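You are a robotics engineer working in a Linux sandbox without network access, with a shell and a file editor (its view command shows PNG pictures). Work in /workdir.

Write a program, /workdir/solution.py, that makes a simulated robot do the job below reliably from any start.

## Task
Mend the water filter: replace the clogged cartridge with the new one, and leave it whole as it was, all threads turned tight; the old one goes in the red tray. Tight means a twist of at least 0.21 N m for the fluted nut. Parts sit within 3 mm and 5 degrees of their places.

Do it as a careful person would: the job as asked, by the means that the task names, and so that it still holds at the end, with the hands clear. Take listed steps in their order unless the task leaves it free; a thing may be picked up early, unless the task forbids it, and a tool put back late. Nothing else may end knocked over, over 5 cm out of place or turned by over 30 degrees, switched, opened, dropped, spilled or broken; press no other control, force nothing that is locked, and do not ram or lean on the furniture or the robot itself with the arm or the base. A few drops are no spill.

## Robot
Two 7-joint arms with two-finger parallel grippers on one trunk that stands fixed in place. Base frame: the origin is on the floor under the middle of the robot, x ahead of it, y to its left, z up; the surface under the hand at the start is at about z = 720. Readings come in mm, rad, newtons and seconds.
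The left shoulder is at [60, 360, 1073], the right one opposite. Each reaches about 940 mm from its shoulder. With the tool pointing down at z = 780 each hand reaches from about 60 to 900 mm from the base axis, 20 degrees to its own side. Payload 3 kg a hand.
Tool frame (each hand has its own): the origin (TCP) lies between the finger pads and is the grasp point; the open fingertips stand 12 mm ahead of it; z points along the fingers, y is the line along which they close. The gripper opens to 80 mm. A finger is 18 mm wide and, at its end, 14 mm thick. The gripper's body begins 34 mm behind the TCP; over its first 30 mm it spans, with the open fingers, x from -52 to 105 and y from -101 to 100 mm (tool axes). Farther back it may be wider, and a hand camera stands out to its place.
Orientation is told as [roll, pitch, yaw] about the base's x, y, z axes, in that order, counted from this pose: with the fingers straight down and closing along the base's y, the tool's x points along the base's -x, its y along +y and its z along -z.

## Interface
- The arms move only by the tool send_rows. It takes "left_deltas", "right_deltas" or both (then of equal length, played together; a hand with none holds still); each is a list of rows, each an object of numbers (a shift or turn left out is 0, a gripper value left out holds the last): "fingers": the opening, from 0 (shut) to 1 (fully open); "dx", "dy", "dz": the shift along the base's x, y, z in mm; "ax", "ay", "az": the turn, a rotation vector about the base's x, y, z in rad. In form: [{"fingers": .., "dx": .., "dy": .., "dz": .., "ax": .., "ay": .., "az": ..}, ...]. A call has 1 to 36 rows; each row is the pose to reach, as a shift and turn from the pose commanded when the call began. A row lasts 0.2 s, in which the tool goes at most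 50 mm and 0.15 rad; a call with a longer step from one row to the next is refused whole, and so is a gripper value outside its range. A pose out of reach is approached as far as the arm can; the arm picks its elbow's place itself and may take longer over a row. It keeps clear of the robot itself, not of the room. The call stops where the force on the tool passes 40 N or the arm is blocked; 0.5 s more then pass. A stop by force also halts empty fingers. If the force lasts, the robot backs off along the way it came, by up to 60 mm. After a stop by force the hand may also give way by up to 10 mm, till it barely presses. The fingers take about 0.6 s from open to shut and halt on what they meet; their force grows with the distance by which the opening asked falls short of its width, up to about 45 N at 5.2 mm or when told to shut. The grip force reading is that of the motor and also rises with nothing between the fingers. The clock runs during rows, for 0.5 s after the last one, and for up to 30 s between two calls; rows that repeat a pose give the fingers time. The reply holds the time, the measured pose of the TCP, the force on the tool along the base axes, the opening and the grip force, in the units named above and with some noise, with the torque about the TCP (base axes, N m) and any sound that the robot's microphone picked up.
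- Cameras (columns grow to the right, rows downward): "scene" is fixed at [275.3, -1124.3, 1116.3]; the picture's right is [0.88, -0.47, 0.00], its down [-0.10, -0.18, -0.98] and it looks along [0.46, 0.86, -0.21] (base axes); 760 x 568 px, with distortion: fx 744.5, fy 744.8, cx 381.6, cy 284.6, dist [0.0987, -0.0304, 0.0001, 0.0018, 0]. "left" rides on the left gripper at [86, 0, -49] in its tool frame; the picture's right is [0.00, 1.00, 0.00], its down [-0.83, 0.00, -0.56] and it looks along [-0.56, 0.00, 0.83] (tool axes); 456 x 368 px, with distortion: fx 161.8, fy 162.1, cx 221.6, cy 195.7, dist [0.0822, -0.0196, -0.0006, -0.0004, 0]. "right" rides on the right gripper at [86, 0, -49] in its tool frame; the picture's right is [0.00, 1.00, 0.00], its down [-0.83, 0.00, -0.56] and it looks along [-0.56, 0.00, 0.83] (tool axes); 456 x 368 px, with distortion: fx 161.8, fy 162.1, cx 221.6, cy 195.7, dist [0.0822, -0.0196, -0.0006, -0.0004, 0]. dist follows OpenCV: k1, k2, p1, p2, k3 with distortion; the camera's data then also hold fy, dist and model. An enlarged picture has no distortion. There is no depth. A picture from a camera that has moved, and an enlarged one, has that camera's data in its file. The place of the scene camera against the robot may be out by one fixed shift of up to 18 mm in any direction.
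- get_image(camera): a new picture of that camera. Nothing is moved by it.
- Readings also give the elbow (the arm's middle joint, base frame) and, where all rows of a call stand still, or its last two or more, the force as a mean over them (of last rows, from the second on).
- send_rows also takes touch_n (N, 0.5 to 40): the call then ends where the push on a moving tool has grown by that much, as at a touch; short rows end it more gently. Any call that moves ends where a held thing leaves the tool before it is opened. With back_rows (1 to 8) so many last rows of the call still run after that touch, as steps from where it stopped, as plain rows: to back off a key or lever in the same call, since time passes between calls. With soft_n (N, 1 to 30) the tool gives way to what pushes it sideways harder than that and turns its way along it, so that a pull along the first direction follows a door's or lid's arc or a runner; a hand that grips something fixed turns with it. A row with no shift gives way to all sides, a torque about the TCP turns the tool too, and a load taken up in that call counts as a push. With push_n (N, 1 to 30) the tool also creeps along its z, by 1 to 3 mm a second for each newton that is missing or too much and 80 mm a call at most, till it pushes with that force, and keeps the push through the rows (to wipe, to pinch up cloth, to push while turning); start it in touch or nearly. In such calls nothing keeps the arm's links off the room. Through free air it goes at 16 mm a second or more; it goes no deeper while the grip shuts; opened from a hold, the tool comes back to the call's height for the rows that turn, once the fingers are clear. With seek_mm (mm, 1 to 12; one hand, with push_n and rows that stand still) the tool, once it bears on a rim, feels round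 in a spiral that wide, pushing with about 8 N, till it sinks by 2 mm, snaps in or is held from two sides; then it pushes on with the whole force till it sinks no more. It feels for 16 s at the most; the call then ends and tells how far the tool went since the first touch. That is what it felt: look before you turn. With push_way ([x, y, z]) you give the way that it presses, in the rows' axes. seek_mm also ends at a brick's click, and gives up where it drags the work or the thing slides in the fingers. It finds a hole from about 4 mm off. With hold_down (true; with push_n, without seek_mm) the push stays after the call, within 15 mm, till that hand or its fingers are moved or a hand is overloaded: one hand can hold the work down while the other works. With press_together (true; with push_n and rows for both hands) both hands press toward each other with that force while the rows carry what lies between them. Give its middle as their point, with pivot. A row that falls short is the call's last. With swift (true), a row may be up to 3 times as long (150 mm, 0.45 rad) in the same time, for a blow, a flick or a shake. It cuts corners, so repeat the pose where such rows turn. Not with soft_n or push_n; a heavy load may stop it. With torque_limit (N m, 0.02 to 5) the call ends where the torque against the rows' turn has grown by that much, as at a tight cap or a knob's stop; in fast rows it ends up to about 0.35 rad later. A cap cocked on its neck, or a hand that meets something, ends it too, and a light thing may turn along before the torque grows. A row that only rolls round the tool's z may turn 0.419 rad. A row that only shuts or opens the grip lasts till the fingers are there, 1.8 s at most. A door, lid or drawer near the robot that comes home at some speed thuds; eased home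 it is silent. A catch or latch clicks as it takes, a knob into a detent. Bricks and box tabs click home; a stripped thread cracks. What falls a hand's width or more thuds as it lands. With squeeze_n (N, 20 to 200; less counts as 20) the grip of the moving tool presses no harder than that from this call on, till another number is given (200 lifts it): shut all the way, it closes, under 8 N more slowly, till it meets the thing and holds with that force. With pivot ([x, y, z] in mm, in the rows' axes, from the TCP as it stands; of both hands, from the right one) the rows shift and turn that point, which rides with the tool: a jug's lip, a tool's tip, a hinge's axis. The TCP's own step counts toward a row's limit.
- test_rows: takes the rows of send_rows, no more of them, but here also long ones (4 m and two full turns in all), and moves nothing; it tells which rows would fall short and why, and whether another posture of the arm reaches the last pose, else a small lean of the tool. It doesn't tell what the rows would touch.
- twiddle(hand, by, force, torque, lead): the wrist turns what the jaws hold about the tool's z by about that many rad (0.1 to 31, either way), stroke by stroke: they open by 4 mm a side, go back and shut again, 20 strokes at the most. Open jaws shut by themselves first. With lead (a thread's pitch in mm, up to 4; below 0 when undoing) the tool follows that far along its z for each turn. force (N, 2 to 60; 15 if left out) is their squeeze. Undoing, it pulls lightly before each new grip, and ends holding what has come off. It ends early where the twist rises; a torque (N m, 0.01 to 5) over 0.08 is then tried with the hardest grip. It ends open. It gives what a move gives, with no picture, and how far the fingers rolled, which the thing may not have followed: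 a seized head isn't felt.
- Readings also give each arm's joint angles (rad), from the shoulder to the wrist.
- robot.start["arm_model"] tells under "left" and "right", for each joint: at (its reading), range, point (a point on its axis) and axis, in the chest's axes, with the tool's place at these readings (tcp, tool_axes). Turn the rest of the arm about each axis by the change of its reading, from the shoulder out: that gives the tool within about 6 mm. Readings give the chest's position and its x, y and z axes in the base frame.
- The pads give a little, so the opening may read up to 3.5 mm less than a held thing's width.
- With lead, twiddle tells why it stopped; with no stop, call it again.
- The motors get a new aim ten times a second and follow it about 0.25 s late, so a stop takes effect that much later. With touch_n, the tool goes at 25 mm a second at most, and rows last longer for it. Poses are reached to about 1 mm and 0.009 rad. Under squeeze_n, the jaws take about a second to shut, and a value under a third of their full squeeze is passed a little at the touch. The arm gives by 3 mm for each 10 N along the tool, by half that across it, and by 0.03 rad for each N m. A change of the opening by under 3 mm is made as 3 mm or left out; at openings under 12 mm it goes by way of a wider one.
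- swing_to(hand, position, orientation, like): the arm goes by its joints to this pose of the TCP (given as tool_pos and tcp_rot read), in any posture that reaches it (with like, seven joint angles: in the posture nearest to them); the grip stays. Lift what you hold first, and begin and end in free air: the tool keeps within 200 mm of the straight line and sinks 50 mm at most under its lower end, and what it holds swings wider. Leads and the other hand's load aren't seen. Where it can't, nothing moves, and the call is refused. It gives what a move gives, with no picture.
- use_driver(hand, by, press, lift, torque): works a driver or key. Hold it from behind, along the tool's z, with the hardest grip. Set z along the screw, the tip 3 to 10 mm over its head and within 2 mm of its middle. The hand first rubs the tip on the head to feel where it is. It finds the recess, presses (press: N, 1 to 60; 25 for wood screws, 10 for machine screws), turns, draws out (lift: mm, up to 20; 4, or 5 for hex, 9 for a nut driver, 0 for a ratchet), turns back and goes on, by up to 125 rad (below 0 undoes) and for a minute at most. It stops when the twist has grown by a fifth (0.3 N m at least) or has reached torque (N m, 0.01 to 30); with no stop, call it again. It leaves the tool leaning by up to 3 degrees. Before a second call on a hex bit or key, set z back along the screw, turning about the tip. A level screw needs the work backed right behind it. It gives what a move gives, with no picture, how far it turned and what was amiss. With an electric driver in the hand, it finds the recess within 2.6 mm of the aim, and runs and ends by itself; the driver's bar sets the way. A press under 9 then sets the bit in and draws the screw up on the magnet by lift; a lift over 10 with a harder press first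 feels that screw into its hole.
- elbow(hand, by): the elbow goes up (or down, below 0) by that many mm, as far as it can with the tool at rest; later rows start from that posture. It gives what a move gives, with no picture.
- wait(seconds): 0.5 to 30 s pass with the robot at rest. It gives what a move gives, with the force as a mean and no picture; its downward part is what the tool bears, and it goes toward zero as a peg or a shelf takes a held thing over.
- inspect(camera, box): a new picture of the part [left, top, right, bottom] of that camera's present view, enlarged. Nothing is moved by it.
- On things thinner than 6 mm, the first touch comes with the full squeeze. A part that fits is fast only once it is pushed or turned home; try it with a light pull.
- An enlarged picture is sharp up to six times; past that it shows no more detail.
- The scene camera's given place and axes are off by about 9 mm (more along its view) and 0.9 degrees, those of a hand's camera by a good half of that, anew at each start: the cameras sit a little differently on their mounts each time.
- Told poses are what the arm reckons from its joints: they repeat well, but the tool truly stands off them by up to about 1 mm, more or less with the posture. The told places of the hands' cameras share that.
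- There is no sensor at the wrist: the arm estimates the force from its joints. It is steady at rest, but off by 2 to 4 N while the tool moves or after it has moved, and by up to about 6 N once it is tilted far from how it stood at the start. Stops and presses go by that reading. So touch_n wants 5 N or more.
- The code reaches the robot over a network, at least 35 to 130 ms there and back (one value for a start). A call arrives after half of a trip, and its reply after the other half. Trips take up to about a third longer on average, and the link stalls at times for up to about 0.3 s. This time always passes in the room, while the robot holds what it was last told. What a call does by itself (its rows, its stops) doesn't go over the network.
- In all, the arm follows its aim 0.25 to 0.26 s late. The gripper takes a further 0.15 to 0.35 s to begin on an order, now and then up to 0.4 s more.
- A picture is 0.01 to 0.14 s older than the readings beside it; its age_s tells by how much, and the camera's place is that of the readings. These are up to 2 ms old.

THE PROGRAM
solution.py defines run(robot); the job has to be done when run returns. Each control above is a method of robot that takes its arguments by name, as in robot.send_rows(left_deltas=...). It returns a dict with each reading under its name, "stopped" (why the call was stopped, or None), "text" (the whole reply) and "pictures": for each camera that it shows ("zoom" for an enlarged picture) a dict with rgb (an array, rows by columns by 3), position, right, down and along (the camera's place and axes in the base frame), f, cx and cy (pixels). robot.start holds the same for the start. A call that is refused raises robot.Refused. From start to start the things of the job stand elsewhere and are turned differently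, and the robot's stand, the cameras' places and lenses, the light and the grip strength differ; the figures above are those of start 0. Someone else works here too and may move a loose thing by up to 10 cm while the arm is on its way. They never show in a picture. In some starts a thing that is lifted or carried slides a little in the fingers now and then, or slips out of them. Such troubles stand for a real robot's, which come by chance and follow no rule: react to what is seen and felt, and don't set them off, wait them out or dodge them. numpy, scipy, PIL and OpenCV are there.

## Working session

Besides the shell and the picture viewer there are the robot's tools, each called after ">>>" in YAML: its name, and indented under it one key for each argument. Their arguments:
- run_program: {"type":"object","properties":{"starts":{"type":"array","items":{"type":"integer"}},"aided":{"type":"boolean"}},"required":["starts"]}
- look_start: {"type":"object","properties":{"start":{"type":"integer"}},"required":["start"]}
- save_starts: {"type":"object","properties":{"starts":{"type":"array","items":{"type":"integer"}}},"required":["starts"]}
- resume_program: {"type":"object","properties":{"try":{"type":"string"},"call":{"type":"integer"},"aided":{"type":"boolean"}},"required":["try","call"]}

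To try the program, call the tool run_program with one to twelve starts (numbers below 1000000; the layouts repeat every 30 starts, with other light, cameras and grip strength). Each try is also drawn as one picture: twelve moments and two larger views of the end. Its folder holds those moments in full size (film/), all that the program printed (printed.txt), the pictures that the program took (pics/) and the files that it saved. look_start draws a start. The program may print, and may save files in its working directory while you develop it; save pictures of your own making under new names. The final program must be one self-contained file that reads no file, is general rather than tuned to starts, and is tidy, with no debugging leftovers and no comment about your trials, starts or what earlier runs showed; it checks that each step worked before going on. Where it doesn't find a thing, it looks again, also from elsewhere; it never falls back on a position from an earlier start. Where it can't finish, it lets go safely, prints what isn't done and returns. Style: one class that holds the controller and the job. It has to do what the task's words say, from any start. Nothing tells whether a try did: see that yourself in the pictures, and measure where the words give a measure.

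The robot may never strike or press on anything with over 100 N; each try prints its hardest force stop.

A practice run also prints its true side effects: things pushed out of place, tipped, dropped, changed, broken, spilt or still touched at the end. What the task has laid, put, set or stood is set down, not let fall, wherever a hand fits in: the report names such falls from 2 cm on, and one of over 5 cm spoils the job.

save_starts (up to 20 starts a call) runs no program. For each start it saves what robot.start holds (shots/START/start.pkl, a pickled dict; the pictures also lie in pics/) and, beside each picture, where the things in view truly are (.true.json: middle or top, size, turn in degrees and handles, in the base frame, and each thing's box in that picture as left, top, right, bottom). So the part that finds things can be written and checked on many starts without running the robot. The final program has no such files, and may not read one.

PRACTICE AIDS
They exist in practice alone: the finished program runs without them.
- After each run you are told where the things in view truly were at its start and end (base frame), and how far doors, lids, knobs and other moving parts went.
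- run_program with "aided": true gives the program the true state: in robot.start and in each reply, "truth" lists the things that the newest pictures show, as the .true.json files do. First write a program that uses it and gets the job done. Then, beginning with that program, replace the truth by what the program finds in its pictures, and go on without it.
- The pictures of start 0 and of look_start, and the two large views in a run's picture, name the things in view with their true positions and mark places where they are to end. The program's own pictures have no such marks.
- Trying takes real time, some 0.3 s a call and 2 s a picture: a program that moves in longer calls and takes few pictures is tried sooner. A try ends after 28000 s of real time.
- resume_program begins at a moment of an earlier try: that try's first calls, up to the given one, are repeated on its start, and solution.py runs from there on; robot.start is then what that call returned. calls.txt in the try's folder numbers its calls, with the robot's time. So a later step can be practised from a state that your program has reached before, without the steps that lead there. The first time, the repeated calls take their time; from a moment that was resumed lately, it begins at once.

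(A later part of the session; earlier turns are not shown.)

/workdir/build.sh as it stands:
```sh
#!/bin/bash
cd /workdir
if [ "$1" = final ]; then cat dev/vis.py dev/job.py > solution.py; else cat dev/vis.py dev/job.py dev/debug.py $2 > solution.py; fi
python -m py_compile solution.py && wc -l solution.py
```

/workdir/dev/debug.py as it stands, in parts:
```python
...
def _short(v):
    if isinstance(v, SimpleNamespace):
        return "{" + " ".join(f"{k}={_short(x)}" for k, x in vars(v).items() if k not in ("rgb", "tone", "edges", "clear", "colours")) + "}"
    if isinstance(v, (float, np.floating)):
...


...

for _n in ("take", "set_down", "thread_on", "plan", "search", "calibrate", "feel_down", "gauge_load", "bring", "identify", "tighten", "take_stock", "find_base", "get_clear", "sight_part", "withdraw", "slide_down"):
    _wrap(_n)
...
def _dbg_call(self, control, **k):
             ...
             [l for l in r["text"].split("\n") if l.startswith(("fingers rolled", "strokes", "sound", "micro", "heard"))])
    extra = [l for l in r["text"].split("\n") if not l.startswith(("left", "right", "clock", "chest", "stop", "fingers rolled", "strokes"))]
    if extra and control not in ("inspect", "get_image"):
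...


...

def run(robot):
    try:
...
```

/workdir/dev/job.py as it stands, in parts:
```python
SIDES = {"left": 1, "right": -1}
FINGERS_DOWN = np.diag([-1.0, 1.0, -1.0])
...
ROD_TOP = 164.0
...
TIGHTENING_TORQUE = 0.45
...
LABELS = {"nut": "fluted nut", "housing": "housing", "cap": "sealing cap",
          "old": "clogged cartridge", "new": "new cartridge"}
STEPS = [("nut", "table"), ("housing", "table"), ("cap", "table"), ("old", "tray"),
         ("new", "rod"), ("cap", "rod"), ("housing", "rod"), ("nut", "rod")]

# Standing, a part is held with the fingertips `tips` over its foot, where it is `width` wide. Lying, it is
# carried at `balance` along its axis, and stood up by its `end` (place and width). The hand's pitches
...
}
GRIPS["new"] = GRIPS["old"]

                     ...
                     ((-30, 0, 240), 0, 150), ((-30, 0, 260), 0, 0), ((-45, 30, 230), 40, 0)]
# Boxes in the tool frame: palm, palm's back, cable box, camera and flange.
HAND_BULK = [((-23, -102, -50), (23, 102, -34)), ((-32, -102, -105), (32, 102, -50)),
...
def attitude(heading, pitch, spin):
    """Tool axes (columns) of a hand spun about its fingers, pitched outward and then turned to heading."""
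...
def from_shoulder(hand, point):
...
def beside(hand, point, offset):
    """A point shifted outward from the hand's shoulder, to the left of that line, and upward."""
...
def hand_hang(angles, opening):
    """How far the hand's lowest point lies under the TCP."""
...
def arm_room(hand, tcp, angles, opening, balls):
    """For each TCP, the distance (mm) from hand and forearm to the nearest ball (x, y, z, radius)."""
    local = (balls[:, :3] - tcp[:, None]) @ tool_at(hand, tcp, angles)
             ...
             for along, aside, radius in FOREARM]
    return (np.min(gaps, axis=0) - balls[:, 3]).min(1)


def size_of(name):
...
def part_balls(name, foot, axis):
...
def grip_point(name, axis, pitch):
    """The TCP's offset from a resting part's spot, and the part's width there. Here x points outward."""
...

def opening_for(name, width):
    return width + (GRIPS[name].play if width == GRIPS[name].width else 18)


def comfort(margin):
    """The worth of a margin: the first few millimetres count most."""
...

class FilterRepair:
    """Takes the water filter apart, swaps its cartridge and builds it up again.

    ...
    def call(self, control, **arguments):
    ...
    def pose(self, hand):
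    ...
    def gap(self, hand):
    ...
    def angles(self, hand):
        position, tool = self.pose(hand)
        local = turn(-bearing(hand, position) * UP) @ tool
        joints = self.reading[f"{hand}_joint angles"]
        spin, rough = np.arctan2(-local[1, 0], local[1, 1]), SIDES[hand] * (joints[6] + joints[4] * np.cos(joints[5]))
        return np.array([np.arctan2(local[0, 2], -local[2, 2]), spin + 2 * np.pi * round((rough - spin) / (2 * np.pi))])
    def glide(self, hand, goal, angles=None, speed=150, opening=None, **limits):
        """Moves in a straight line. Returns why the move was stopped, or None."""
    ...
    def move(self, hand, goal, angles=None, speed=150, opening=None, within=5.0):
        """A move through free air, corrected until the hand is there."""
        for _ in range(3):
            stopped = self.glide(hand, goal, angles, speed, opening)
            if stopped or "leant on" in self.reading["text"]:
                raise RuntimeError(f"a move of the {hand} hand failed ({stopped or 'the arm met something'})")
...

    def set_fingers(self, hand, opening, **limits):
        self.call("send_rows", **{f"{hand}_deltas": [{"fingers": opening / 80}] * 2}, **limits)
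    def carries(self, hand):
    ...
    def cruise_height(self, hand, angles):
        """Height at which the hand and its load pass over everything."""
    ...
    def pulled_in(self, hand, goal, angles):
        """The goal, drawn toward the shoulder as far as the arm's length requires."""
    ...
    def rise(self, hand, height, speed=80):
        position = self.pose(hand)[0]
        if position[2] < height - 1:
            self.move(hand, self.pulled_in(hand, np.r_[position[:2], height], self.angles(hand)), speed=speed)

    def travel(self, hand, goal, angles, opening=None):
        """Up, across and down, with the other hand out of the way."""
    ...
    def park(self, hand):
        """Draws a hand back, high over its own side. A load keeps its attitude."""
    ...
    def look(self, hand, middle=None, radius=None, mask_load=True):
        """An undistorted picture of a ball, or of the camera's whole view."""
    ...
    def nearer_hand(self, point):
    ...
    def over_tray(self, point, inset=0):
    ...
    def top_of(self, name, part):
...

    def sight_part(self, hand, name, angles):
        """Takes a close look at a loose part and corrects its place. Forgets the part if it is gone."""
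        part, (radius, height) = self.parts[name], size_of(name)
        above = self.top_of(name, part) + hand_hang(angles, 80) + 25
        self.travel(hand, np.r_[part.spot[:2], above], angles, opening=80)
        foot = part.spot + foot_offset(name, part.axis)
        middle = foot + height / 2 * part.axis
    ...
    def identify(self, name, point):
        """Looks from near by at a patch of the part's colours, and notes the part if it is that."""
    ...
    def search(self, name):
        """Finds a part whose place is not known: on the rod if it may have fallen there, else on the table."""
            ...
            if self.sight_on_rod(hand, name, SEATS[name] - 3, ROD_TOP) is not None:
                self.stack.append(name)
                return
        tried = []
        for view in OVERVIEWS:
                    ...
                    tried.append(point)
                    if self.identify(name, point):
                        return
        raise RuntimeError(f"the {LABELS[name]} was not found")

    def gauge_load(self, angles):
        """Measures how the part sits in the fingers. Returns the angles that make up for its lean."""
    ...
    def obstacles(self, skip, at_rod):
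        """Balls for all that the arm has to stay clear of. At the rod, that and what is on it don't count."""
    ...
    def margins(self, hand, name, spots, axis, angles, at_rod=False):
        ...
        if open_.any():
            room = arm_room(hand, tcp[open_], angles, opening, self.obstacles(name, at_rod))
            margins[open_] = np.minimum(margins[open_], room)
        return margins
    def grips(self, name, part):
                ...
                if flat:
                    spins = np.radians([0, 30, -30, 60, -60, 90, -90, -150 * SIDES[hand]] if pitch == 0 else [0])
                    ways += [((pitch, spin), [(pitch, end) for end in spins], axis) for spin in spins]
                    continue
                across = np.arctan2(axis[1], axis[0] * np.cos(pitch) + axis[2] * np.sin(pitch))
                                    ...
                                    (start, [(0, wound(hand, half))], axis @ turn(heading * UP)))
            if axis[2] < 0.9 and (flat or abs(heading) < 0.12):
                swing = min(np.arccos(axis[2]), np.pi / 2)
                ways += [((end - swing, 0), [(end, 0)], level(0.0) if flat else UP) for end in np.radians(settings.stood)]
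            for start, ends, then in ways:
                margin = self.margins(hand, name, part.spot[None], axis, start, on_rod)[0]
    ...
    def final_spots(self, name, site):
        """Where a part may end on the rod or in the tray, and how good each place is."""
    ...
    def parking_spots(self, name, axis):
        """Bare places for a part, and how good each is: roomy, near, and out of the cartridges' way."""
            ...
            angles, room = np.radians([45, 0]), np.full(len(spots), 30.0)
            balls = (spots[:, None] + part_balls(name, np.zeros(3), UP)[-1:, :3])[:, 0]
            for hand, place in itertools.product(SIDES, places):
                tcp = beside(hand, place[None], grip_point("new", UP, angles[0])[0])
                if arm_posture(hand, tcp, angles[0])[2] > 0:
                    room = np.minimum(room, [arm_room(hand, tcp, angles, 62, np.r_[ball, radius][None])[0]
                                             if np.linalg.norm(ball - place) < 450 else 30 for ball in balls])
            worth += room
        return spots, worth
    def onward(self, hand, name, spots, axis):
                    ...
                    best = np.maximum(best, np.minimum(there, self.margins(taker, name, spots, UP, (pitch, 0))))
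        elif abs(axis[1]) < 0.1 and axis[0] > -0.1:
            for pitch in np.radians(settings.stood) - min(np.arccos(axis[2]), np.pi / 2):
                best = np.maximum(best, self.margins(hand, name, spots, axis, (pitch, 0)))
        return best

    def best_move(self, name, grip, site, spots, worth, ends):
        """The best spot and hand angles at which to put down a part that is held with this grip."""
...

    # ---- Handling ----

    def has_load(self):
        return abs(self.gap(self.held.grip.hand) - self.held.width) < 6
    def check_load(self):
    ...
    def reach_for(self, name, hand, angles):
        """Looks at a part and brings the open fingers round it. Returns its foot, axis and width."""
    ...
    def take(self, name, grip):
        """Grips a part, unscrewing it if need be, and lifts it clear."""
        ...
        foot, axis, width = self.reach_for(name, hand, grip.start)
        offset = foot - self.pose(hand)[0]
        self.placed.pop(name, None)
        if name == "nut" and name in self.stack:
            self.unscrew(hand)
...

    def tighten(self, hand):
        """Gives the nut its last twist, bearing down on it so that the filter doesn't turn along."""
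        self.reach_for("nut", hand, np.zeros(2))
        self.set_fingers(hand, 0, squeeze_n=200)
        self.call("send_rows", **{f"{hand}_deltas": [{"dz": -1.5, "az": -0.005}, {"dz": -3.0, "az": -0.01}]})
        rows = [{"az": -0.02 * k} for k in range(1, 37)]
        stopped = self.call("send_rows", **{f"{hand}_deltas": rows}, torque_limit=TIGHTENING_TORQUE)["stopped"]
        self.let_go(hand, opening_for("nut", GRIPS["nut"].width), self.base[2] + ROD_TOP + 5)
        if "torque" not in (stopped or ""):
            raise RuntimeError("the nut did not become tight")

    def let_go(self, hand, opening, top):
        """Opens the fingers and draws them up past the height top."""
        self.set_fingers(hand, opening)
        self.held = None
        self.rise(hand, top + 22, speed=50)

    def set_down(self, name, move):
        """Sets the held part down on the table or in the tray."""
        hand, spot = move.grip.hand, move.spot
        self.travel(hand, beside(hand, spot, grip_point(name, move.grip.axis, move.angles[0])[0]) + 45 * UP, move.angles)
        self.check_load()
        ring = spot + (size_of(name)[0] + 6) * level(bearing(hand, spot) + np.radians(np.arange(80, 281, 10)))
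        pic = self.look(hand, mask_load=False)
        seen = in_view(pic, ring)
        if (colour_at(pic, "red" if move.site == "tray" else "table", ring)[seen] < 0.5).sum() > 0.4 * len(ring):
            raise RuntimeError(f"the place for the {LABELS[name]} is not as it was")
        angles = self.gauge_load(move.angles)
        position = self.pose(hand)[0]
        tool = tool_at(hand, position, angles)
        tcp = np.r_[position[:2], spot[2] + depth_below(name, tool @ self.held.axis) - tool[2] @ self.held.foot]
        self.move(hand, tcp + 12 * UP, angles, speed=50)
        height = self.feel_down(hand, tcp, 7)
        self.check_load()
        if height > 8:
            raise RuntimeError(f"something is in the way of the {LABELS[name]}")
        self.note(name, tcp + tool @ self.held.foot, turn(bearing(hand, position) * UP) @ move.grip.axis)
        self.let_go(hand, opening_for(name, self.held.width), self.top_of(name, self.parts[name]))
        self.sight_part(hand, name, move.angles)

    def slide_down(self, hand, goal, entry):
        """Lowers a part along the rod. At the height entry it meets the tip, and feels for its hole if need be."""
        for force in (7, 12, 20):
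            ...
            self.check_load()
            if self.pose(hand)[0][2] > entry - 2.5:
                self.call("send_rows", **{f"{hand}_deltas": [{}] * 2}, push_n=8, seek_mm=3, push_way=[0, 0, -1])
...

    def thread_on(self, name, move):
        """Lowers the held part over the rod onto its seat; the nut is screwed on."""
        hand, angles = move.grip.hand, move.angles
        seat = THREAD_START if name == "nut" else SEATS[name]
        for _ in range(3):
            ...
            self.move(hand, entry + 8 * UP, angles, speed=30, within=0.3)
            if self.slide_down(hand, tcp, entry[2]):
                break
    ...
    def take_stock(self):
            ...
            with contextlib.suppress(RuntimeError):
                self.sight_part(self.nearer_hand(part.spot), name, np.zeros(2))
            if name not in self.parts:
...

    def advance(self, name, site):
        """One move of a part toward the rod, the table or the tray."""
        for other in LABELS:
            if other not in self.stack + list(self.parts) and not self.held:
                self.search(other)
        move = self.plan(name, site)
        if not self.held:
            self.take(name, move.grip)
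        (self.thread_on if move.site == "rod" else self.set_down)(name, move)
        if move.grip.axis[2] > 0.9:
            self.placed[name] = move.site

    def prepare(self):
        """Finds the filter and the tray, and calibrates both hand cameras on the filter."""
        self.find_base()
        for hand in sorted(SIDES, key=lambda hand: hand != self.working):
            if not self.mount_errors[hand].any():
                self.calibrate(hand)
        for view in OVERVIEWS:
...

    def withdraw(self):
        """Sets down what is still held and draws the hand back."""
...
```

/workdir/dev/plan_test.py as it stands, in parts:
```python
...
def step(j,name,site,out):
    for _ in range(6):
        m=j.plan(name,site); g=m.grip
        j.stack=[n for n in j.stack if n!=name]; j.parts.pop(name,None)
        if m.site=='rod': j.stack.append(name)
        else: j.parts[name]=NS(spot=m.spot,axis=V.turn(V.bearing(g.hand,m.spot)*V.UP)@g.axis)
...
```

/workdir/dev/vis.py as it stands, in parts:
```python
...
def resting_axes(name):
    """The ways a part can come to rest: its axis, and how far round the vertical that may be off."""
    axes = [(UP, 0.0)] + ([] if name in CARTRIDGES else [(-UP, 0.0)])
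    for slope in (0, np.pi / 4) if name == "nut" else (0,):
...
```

```bash
cd /workdir/dev; cp job.py job_v2.py; cp vis.py vis_v2.py; python - <<'E'
import re
s=open('job.py').read()
def rep(a,b,n=1):
    global s
    assert s.count(a)==n,(s.count(a),a)
    s=s.replace(a,b)

# ---- constants
a=s.index('# Standing, a part is held'); b=s.index('GRIPS["new"]')
s=s[:a]+'''# Standing, a part is held with the fingertips `tips` over its foot, where it is `width` wide; the rod's tip has
# to find its hole at the height `hole`. Lying, it is carried at `balance` along its axis, and stood up by its
# `end` (place and width) in a `swing` of so many degrees at most. The hand's pitches (degrees) are those for
# the rod, for the table, and for setting the part down after standing it up.
GRIPS = {
    "nut": SimpleNamespace(tips=3, width=30, play=18, hole=0, balance=11, end=(13, 30), swing=70,
                           rod=[0], table=[0, 25], stood=[28]),
    "cap": SimpleNamespace(tips=10, width=24, play=8, hole=0, balance=4.5, end=(9, 38), swing=70,
                           rod=[0], table=[0], stood=[28]),
    "housing": SimpleNamespace(tips=109.5, width=34, play=18, hole=106, balance=72, end=(124, 34), swing=90,
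                               rod=[0, 10, 20], table=[0, 10, 20, 30], stood=[32, 45, 55]),
    "old": SimpleNamespace(tips=62, width=44, play=18, hole=0, balance=42, end=(77, 44), swing=90,
                           rod=[45, 40], table=[0, 15, 25, 35, 40, 45], stood=[32, 40, 45]),
}
'''+s[b:]
rep('''# Boxes in the tool frame: palm''','''# Where a part is passed from hand to hand, and the spin and joint angles of each hand as it faces the other.
HANDOVER = np.array([660.0, 0.0, 1030.0])
FACING = {"left": (0.0, [0.2, 0.55, 0.1, 1.8, 1.75, 1.3, -0.8]),
          "right": (-np.pi / 2, [0.2, 0.55, 0.1, 1.8, 1.75, 1.3, 0.8])}
# Boxes in the tool frame: palm''')
rep('''    """For each TCP, the distance (mm) from hand and forearm to the nearest ball (x, y, z, radius)."""''',
    '''    """For each TCP and each ball (x, y, z, radius), the ball's distance (mm) from hand and forearm."""''')
rep("    return (np.min(gaps, axis=0) - balls[:, 3]).min(1)\n","    return np.min(gaps, axis=0) - balls[:, 3]\n")
rep('''def opening_for(''','''def swing_up(name, axis):
    """The hand's swing that stands a lying part up. A low part drops flat by itself from the last few degrees."""
    return min(np.arctan2(np.hypot(*axis[:2]), axis[2]), np.radians(GRIPS[name].swing))


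def opening_for(''')

# ---- moving
rep('''        """A move through free air, corrected until the hand is there."""
        for _ in range(3):
            stopped = self.glide(hand, goal, angles, speed, opening)
''','''        """A move through free air, corrected until the hand is there. Going down among things, it stops at a touch."""
        for _ in range(3):
            among_things = goal[2] < min(self.pose(hand)[0][2] - 5, self.cruise_height(hand, self.angles(hand)) - 1)
            stopped = self.glide(hand, goal, angles, speed, opening, **({"touch_n": 15} if among_things else {}))
''')
rep('''    def set_fingers(''','''    def swing(self, hand, position, tool, joints):
        """Goes by the joints to a pose, in the posture nearest to the given one."""
        orientation = Rotation.from_matrix(tool @ FINGERS_DOWN).as_euler("xyz").tolist()
        stopped = self.call("swing_to", hand=hand, position=position.tolist(), orientation=orientation,
                            like=joints)["stopped"]
        if stopped:
            raise RuntimeError(f"a swing of the {hand} hand failed ({stopped})")

    def set_fingers(''')

# ---- looking
rep('''    def sight_part(self, hand, name, angles):
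        """Takes a close look at a loose part and corrects its place. Forgets the part if it is gone."""
        part, (radius, height) = self.parts[name], size_of(name)
        above = self.top_of(name, part) + hand_hang(angles, 80) + 25
        self.travel(hand, np.r_[part.spot[:2], above], angles, opening=80)
''','''    def sight_part(self, hand, name, angles, close=True):
        """Looks at a loose part, from close by where there is room, and corrects its place or forgets it."""
        part, (radius, height) = self.parts[name], size_of(name)
        lowest, safe = self.top_of(name, part) + hand_hang(angles, 80) + 25, self.cruise_height(hand, angles)
        for z in [*(np.arange(lowest, safe, 15) if close else []), safe]:
            tcp = self.pulled_in(hand, np.r_[part.spot[:2], z], angles)
            if arm_room(hand, tcp[None], angles, 80, self.obstacles(name, False)).min() > 8:
                break
        self.travel(hand, tcp, angles, opening=80)
''')

# ---- planning
rep("room = arm_room(hand, tcp[open_], angles, opening, self.obstacles(name, at_rod))\n",
    "room = arm_room(hand, tcp[open_], angles, opening, self.obstacles(name, at_rod)).min(1)\n")
rep('''                    spins = np.radians([0, 30, -30, 60, -60, 90, -90, -150 * SIDES[hand]] if pitch == 0 else [0])
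                    ways += [((pitch, spin), [(pitch, end) for end in spins], axis) for spin in spins]
''','''                    spins = SIDES[hand] * np.radians(np.arange(-180, 101, 20) if pitch == 0 else [0])
                    ways += [((pitch, spin), [(pitch, end) for end in spins], axis) for spin in spins]
''')
rep('''            if axis[2] < 0.9 and (flat or abs(heading) < 0.12):
                swing = min(np.arccos(axis[2]), np.pi / 2)
                ways += [((end - swing, 0), [(end, 0)], level(0.0) if flat else UP) for end in np.radians(settings.stood)]
''','''            if not flat and abs(heading) < 0.12:
                ways += [((end - swing_up(name, axis), 0), [(end, 0)], UP) for end in np.radians(settings.stood)]
''')
rep('''            balls = (spots[:, None] + part_balls(name, np.zeros(3), UP)[-1:, :3])[:, 0]
''','''            tops = np.c_[spots, np.zeros(len(spots))] + part_balls(name, np.zeros(3), UP)[-1]
''')
rep('''                    room = np.minimum(room, [arm_room(hand, tcp, angles, 62, np.r_[ball, radius][None])[0]
                                             if np.linalg.norm(ball - place) < 450 else 30 for ball in balls])
''','''                    room = np.minimum(room, arm_room(hand, tcp, angles, 62, tops)[0])
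''')
rep('''        elif abs(axis[1]) < 0.1 and axis[0] > -0.1:
            for pitch in np.radians(settings.stood) - min(np.arccos(axis[2]), np.pi / 2):
''','''        elif abs(axis[1]) < 0.1 and axis[0] > 0.5:
            for pitch in np.radians(settings.stood) - swing_up(name, axis):
''')
a=s.index('    def best_move('); b=s.index('    # ---- Handling')
s=s[:a]+'''    def moves_to(self, name, grip, site, spots, worth, ends):
        """For each of the hand's angles, the best spot at which to put down a part that is held with this grip."""
        usual = np.radians(GRIPS[name].rod[0]) if site == "rod" or name in self.stack else 0
        for end in ends:
            margins = self.margins(grip.hand, name, spots, grip.axis, end, site == "rod")
            if (margins > 0).any():
                strain = 20 * abs(end[0] - usual) + 3 * abs(end[1]) + 3 * abs(grip.start[1])
                merits = np.where(margins > 0, worth + comfort(margins) + comfort(grip.margin) - strain, -np.inf)
                k = merits.argmax()
                yield SimpleNamespace(name=name, grip=grip, site=site, spot=spots[k], angles=np.array(end),
                                      merit=merits[k], margin=min(margins[k], grip.margin))

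    def direct_moves(self, name, site, grips):
        """Moves straight to the rod or the tray; an upside-down part goes to the other hand first."""
        for grip in grips:
            if grip.axis[2] < -0.9:
                yield SimpleNamespace(name=name, grip=grip, site="hand", margin=grip.margin,
                                      merit=comfort(grip.margin) - 20 * grip.start[0])
            elif grip.axis[2] > 0.9:
                ends = [end for end in grip.ends if site == "tray"
                        or (end[1] == 0 and round(np.degrees(end[0])) in GRIPS[name].rod)]
                yield from self.moves_to(name, grip, site, *self.final_spots(name, site), ends)

    def table_moves(self, name, grips):
        """Moves to the table, each with the margin of the move that could follow it."""
        prospects = {}
        for grip in grips:
            key = (grip.hand, *np.round(grip.axis, 2))
            if key not in prospects:
                spots, worth = self.parking_spots(name, grip.axis)
                onward = self.onward(grip.hand, name, spots, grip.axis)
                far = np.maximum(np.hypot(*from_shoulder(grip.hand, spots).T[:2]) - 680, 0)
                prospects[key] = spots, worth - 0.1 * far + np.where(onward > 0, 300 + comfort(onward), 0)
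            spots, worth = prospects[key]
            yield from self.moves_to(name, grip, "table", spots, worth + 400 * grip.axis[2], grip.ends)

    def plan(self, name, site):
        """A part's next move: to the site if one grip does that well, else to where the next move gets further."""
        if self.held:
            grips = [self.held.grip]
        else:
            part = self.parts.get(name) or SimpleNamespace(spot=self.base + SEATS[name] * UP, axis=UP)
            ranked = sorted(self.grips(name, part), key=lambda grip: grip.margin - 3 * abs(grip.start[1]))
            grips = list({(grip.hand, grip.start[0], tuple(grip.ends)): grip for grip in ranked}.values())
        direct = best_of(self.direct_moves(name, site, grips)) if site != "table" else None
        if direct and direct.margin >= 8:
            return direct
        detour = best_of(self.table_moves(name, grips))
        if not detour:
            return direct
        onward = self.onward(detour.grip.hand, name, detour.spot[None], detour.grip.axis)[0]
        if direct:
            return detour if min(detour.margin, onward) > direct.margin + 4 else direct
        standing = name in self.parts and self.parts[name].axis[2] > 0.9
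        return None if standing and site != "table" and onward <= 0 else detour

    def plan_clearing(self, name, site):
        """A move of another loose part, the one that keeps the hands from moving this one."""
        for other in [other for other in self.parts if other != name and not self.held]:
            part = self.parts.pop(other)
            freed = self.plan(name, site)
            self.parts[other] = part
            move = freed and self.plan(other, "table")
            if move:
                return move
        return None

'''+s[b:]
rep('''class FilterRepair:''','''def best_of(moves):
    return max(moves, key=lambda move: move.merit, default=None)


class FilterRepair:''')

# ---- handling
rep('''        offset = foot - self.pose(hand)[0]
        self.placed.pop(name, None)
''','''        offset = foot - self.pose(hand)[0]
        self.placed.pop(name, None)
''')
rep('''        position, tool = self.pose(hand)
        self.held = SimpleNamespace(name=name, grip=grip, width=width,
                                    foot=offset @ tool, axis=axis @ tool, taken_axis=axis @ tool)
''','''        position = self.pose(hand)[0]
        self.note_load(name, grip, width, position + offset, axis)
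''')
rep('''    def has_load(self):''','''    def note_load(self, name, grip, width, foot, axis):
        """Notes where the part sits in the frame of the hand that has just gripped it."""
        position, tool = self.pose(grip.hand)
        self.held = SimpleNamespace(name=name, grip=grip, width=width,
                                    foot=(foot - position) @ tool, axis=axis @ tool, taken_axis=axis @ tool)

    def has_load(self):''')
a=s.index('    def tighten('); b=s.index('    def let_go(')
s=s[:a]+'''    def tighten(self, hand):
        """Gives the nut its last twist, bearing down on it so that the filter doesn't turn along."""
        rows = [{"az": -0.02 * k} for k in range(1, 37)]
        for _ in range(4):
            self.reach_for("nut", hand, np.zeros(2))
            self.set_fingers(hand, 0, squeeze_n=200)
            self.call("send_rows", **{f"{hand}_deltas": [{"dz": -1.5, "az": -0.005}, {"dz": -3.0, "az": -0.01}]})
            stopped = self.call("send_rows", **{f"{hand}_deltas": rows}, torque_limit=TIGHTENING_TORQUE)["stopped"]
            self.let_go(hand, opening_for("nut", GRIPS["nut"].width), self.base[2] + ROD_TOP + 5)
            if "torque" in (stopped or ""):
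                return
        raise RuntimeError("the nut did not become tight")

    def hand_over(self, move):
        """Turns an upside-down part over: the other hand takes it from the far side, with its fingers crosswise."""
        giver = move.grip.hand
        taker = next(hand for hand in SIDES if hand != giver)
        for hand in (giver, taker):
            self.park(hand)
        homes = {hand: (*self.pose(hand), self.reading[f"{hand}_joint angles"]) for hand in (taker, giver)}
        try:
            for hand, (spin, joints) in FACING.items():
                tool = turn([-SIDES[hand] * np.pi / 2, 0, 0]) @ attitude(0.0, 0.0, spin)
                if hand == giver:
                    tool = tool @ turn(np.cross(self.held.axis, UP))
                self.swing(hand, HANDOVER + [0, 45 * SIDES[hand], 0], tool, joints)
            self.pass_load(giver, taker)
        finally:
            for hand, home in homes.items():
                if not self.carries(hand):
                    self.set_fingers(hand, 70)
                self.glide(hand, self.pose(hand)[0] + [0, 60 * SIDES[hand], 0], speed=50)
                self.swing(hand, *home)
        self.check_load()

    def pass_load(self, giver, taker):
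        """With the hands face to face, the taker closes on the part's rim before the giver is told to let go."""
        self.check_load()
        held, (position, tool) = self.held, self.pose(giver)
        foot, axis = position + tool @ held.foot, tool @ held.axis
        self.move(taker, foot + 45 * axis, speed=50, opening=held.width + 18, within=0.5)
        if self.glide(taker, foot + 14.5 * axis, speed=15, touch_n=10):
            raise RuntimeError(f"the {taker} hand met something at the {LABELS[held.name]}")
        self.set_fingers(taker, 0, squeeze_n=30)
        if abs(self.gap(taker) - held.width) > 6:
            raise RuntimeError(f"the {taker} hand did not get hold of the {LABELS[held.name]}")
        self.set_fingers(giver, 70)
        grip = SimpleNamespace(hand=taker, start=np.zeros(2), ends=[(0.0, 0.0)], axis=UP, margin=30)
        self.note_load(held.name, grip, held.width, foot, axis)

'''+s[b:]
a=s.index('    def set_down('); b=s.index('        angles = self.gauge_load(move.angles)\n        position')
s=s[:a]+'''    def set_down(self, move):
        """Sets the held part down on the table or in the tray."""
        name, hand, spot = move.name, move.grip.hand, move.spot
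        over = beside(hand, spot, grip_point(name, move.grip.axis, move.angles[0])[0]) + 45 * UP
        self.travel(hand, over, move.angles)
        self.check_load()
        if move.site == "tray":
            pic, ring = self.look(hand), spot + 28 * level(np.radians(np.arange(0, 360, 10)))
            if (colour_at(pic, "red", ring)[in_view(pic, ring)] < 0.5).sum() > 0.3 * len(ring):
                raise RuntimeError("the tray is not where it was")
'''+s[b:]
rep('''    def slide_down(self, hand, goal, entry):
        """Lowers a part along the rod. At the height entry it meets the tip, and feels for its hole if need be."""''',
'''    def slide_down(self, hand, goal, catch):
        """Lowers a part along the rod. If it stops at the height catch or above, it feels for its hole."""''')
rep("if self.pose(hand)[0][2] > entry - 2.5:","if self.pose(hand)[0][2] > catch - 2.5:")
rep("if self.slide_down(hand, tcp, entry[2]):","if self.slide_down(hand, tcp, entry[2] - GRIPS[name].hole):")
rep('''    def thread_on(self, name, move):
        """Lowers the held part over the rod onto its seat; the nut is screwed on."""
        hand, angles = move.grip.hand, move.angles
''','''    def thread_on(self, move):
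        """Lowers the held part over the rod onto its seat; the nut is screwed on."""
        name, hand, angles = move.name, move.grip.hand, move.angles
''')

# ---- job
rep("self.sight_part(self.nearer_hand(part.spot), name, np.zeros(2))","self.sight_part(self.nearer_hand(part.spot), name, np.zeros(2), close=False)")
a=s.index('    def advance('); b=s.index('    def prepare(')
s=s[:a]+'''    def advance(self, name, site):
        """One move that brings a part nearer to the rod, the table or the tray."""
        if self.held and self.held.name != name:
            name, site = self.held.name, "table"
        missing = [other for other in LABELS if other not in self.stack + list(self.parts) and not self.held]
        for other in missing:
            if not self.search(other) and other == name:
                raise RuntimeError(f"the {LABELS[name]} was not found")
        move = self.plan(name, site) or self.plan_clearing(name, site)
        if not move:
            raise RuntimeError(f"no hand can move the {LABELS[name]}")
        if not self.held:
            self.take(move.name, move.grip)
        {"rod": self.thread_on, "hand": self.hand_over}.get(move.site, self.set_down)(move)
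        if abs(move.grip.axis[2]) > 0.9:
            self.placed[move.name] = move.site

'''+s[b:]
rep('''                self.stack.append(name)
                return
        tried = []''','''                self.stack.append(name)
                return True
        tried = []''')
rep('''                    if self.identify(name, point):
                        return
        raise RuntimeError(f"the {LABELS[name]} was not found")
''','''                    if self.identify(name, point):
                        return True
        return False
''')
a=s.index('    def withdraw('); b=s.index('def run(robot)')
s=s[:a]+'''    def check_tray(self):
        """Looks whether the old cartridge still stands in the tray, and puts it there again if not."""
        self.take_stock()
        if "old" not in self.parts or not self.over_tray(self.parts["old"].spot, 15):
            self.placed.pop("old", None)
        self.bring("old", "tray")

    def withdraw(self):
        """Sets down what is still held and draws the hand back."""
        with contextlib.suppress(RuntimeError):
            self.get_clear()
            self.persist(lambda: self.held and self.advance(self.held.name, "table"), 4)
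        with contextlib.suppress(RuntimeError):
            if self.working:
                self.park(self.working)

    def mend(self):
        try:
            self.persist(self.prepare, 3)
            for name, site in STEPS:
                self.persist(lambda: self.bring(name, site), 8)
            self.persist(self.check_tray, 3)
        except RuntimeError as setback:
            undone = [f"{LABELS[name]} to the {site}" for name, site in STEPS
                      if site != "table" and self.placed.get(name) != site]
            print(f"Stopped: {setback}. Not done: {', '.join(undone) or 'the last check'}.")
        self.withdraw()


'''+s[b:]
open('job.py','w').write(s)

v=open('vis.py').read()
v=v.replace('axes = [(UP, 0.0)] + ([] if name in CARTRIDGES else [(-UP, 0.0)])','axes = [(UP, 0.0)] + ([(-UP, 0.0)] if name in ("cap", "nut") else [])')
open('vis.py','w').write(v)

d=open('debug.py').read()
d=d.replace('"withdraw", "slide_down")','"withdraw", "slide_down", "hand_over", "pass_load", "plan_clearing", "check_tray", "swing")')
d=d.replace('"stop", "fingers rolled", "strokes"))]','"stop", "fingers rolled", "strokes")) and not l.startswith("stops so far")]')
d=d.replace('if k not in ("rgb", "tone", "edges", "clear", "colours"))','if k not in ("rgb", "tone", "edges", "clear", "colours", "ends"))')
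d=d.replace('if not l.startswith(("left", "right", "clock", "chest", "stop",','if not l.strip().startswith(("left", "right", "clock", "chest", "stop",')
open('debug.py','w').write(d)
p=open('plan_test.py').read()
p=p.replace("m=j.plan(name,site); g=m.grip","m=j.plan(name,site)\n        if not m: raise RuntimeError('none '+name)\n        g=m.grip")
open('plan_test.py','w').write(p)
E
grep -n "extra = " debug.py; timeout 560 python plan_test.py | cut -c1-220
```

```text
71:    extra = [l for l in r["text"].split("\n") if not l.strip().startswith(("left", "right", "clock", "chest", "stop", "fingers rolled", "strokes")) and not l.startswith("stops so far")]
0 disc 0.94/0.48 3 nut>ta:L0 hou>ta:L0 cap>ta:L0 old>tr:R45 new>ro:L45 cap>ro:L0 hou>ro:L0 nut>ro:L0 2.3
1 disc 0.93/0.59 12 nut>ta:R0 hou>ta:R0 cap>ta:L0 old>tr:R45 new>ro:L45 cap>ro:L0 hou>ro:L0 nut>ro:R0 4.7
2 disc 0.95/0.73 7 nut>ta:L0 hou>ta:L0 cap>ta:L0 old>tr:R40m8 new>ta:L15m10 new>ro:R40m8 cap>ro:L0 hou>ro:L0 nut>ro:L0 5.2
3 disc 0.91/0.71 6 nut>ta:R0 hou>ta:R0 cap>ta:R0 old>tr:L45 new>ro:L45 cap>ro:R0 hou>ro:R0 nut>ro:R0 4.0
4 disc 0.91/0.73 15 nut>ta:L0 hou>ta:L0 cap>ta:L0 old>tr:L45 new>ro:L45 cap>ro:L0 hou>ro:L0 nut>ro:L0 2.7
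5 disc 0.95/0.64 5 nut>ta:L0 hou>ta:L0 cap>ta:L0 old>tr:L45 new>ta:L25m6 new>ro:L40 cap>ro:L0 hou>ro:L0 nut>ro:L0 2.7
6 disc 0.91/0.67 3 nut>ta:L0 hou>ta:L0 cap>ta:L0 old>tr:L45 new>ro:L45 cap>ro:L0 hou>ro:L0 nut>ro:L0 2.4
7 disc 0.96/0.70 5 nut>ta:R0 hou>ta:R0 cap>ta:L0 old>tr:R40m16 new>ro:L45m14 cap>ro:L0 hou>ro:R0 nut>ro:R0 3.7
8 disc 0.94/0.67 21 nut>ta:R0 hou>ta:R10 cap>ta:R0 old>tr:R45 new>ro:L45 cap>ro:R0 hou>ro:R10 nut>ro:R0 2.2
9 disc 0.97/0.80 6 nut>ta:L0 hou>ta:L10 cap>ta:L0 old>tr:L40 new>ro:R45m17 cap>ro:L0 hou>ro:L10 nut>ro:L0 2.4
10 disc 0.89/0.57 15 nut>ta:L0 hou>ta:L10 cap>ta:L0 old>tr:R40m20 new>ro:L45 cap>ro:L0 hou>ro:L10 nut>ro:L0 1.8
11 disc 0.91/0.70 13 nut>ta:R0 hou>ta:R10 cap>ta:R0 old>ta:L40 old>tr:R0 new>ro:L40 cap>ro:R0 hou>ro:L10 nut>ro:R0 5.2
12 disc 0.95/0.39 2 nut>ta:R0 hou>ta:R0 cap>ta:R0 old>ta:L45 old>tr:R0 new>ro:L45 cap>ro:R0 hou>ro:R0 nut>ro:R0 2.6
13 disc 0.92/0.65 10 nut>ta:R0m9 hou>ta:R10 cap>ta:R0m8 old>tr:R45 new>ro:L40 cap>ro:R0m8 hou>ro:R10 nut>ro:R0m9 3.7
14 disc 0.90/0.66 5 nut>ta:L0 hou>ta:L0 cap>ta:L0 old>tr:R45m18 new>ro:R45m18 cap>ro:L0 hou>ro:L0 nut>ro:L0 2.6
15 disc 0.95/0.55 1 nut>ta:L0 hou>ta:R0 cap>ta:L0 old>tr:R40m9 new>ro:L45 cap>ro:L0 hou>ro:R0 nut>ro:L0 4.6
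16 disc 0.90/0.78 22 nut>ta:L0 hou>ta:R10 cap>ta:L0 old>ta:L40 old>tr:R35 new>ro:L45 cap>ro:L0 hou>ro:L0 nut>ro:L0 3.2
17 disc 0.96/0.72 10 nut>ta:L0 hou>ta:R0 cap>ta:R0 old>tr:L45 new>ro:L45 cap>ro:R0 hou>ro:R0 nut>ro:L0 4.6
18 disc 0.96/0.93 11 nut>ta:L0 hou>ta:R0 cap>ta:L0 old>tr:R40 new>ro:R45 cap>ro:L0 hou>ro:L0 nut>ro:L0 4.4
19 disc 0.91/0.54 4 nut>ta:L0 hou>ta:L0 cap>ta:L0 old>tr:R40 new>ro:L45 cap>ro:L0 hou>ro:L0 nut>ro:L0 2.8
20 disc 0.95/0.66 12 nut>ta:L0 hou>ta:L10 cap>ta:L0 old>tr:R45 new>ro:R45 cap>ro:L0 hou>ro:L10 nut>ro:L0 2.6
21 disc 0.96/0.50 5 nut>ta:R0 hou>ta:R0 cap>ta:L0 old>tr:R40 new>ro:R45 cap>ro:L0 hou>ro:L0 nut>ro:R0 4.6
22 disc 0.94/0.60 11 nut>ta:L0 hou>ta:L0 cap>ta:L0 old>ta:L45 old>tr:R0 new>ro:L45 cap>ro:L0 hou>ro:L0 nut>ro:L0 2.7
23 disc 0.95/0.60 4 nut>ta:L0 hou>ta:R10 cap>ta:L0 old>ta:L45 old>tr:R0 new>ro:L45 cap>ro:L0 hou>ro:L0 nut>ro:L0 5.7
24 disc 0.97/0.74 8 nut>ta:R0 hou>ta:R10 cap>ta:L0 old>tr:R45 new>ro:L45 cap>ro:L0 hou>ro:L0 nut>ro:R0 5.6
25 disc 0.96/0.73 14 nut>ta:L0 hou>ta:L10 cap>ta:R0 old>tr:L45 new>ro:L40 cap>ro:R0 hou>ro:L10 nut>ro:R0 4.0
26 disc 0.93/0.62 4 nut>ta:L0 hou>ta:R0 cap>ta:L0 old>tr:R45 new>ro:L45 cap>ro:L0 hou>ro:R0 nut>ro:R0 4.8
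27 disc 0.94/0.89 9 nut>ta:L0 hou>ta:L0 cap>ta:L0 old>tr:L45 new>ro:L40 cap>ro:L0 hou>ro:L0 nut>ro:L0 2.3
28 disc 0.96/0.63 9 nut>ta:L0 hou>ta:L0 cap>ta:L0 old>tr:L45 new>ro:L45 cap>ro:L0 hou>ro:L0 nut>ro:L0 2.3
29 disc 0.94/0.50 6 nut>ta:R0 hou>ta:L0 cap>ta:L0 old>ta:L40 old>tr:R0 new>ro:L40 cap>ro:L0 hou>ro:L0 nut>ro:R0 4.4
```

```bash
cd /workdir; cat > /tmp/cfg.py <<'E'

_SEED = 0
_BIAS = {3: (-1.5, 1), 4: (0, -2.2)}
_DROPS = {
 8: {("nut", "off"): (1, 0.7), ("new", "on"): (1, 0.6)},
 10: {("cap", "off"): (2, 0.7), ("housing", "on"): (1, 0.6)},
 12: {("housing", "off"): (2, 0.8), ("cap", "on"): (2, 0.3)},
 16: {("cap", "off"): (2, 0.3), ("new", "on"): (3, 0.5)},
 20: {("cap", "off"): (2, 0.5), ("nut", "on"): (2, 0.8)},
 21: {("nut", "off"): (1, 0.4), ("cap", "on"): (1, 0.9)},
 23: {("housing", "off"): (2, 0.2), ("nut", "on"): (1, 0.9)},
 24: {("old", "off"): (2, 0.8), ("cap", "on"): (2, 0.7)},
 25: {("old", "off"): (2, 0.15), ("housing", "on"): (2, 0.5)},
 28: {("cap", "off"): (2, 0.15), ("new", "on"): (2, 0.8)},
}
E
cat /tmp/cfg.py dev/hook.py > /tmp/extra.py; ./build.sh x /tmp/extra.py
```

```text
1556 solution.py
```

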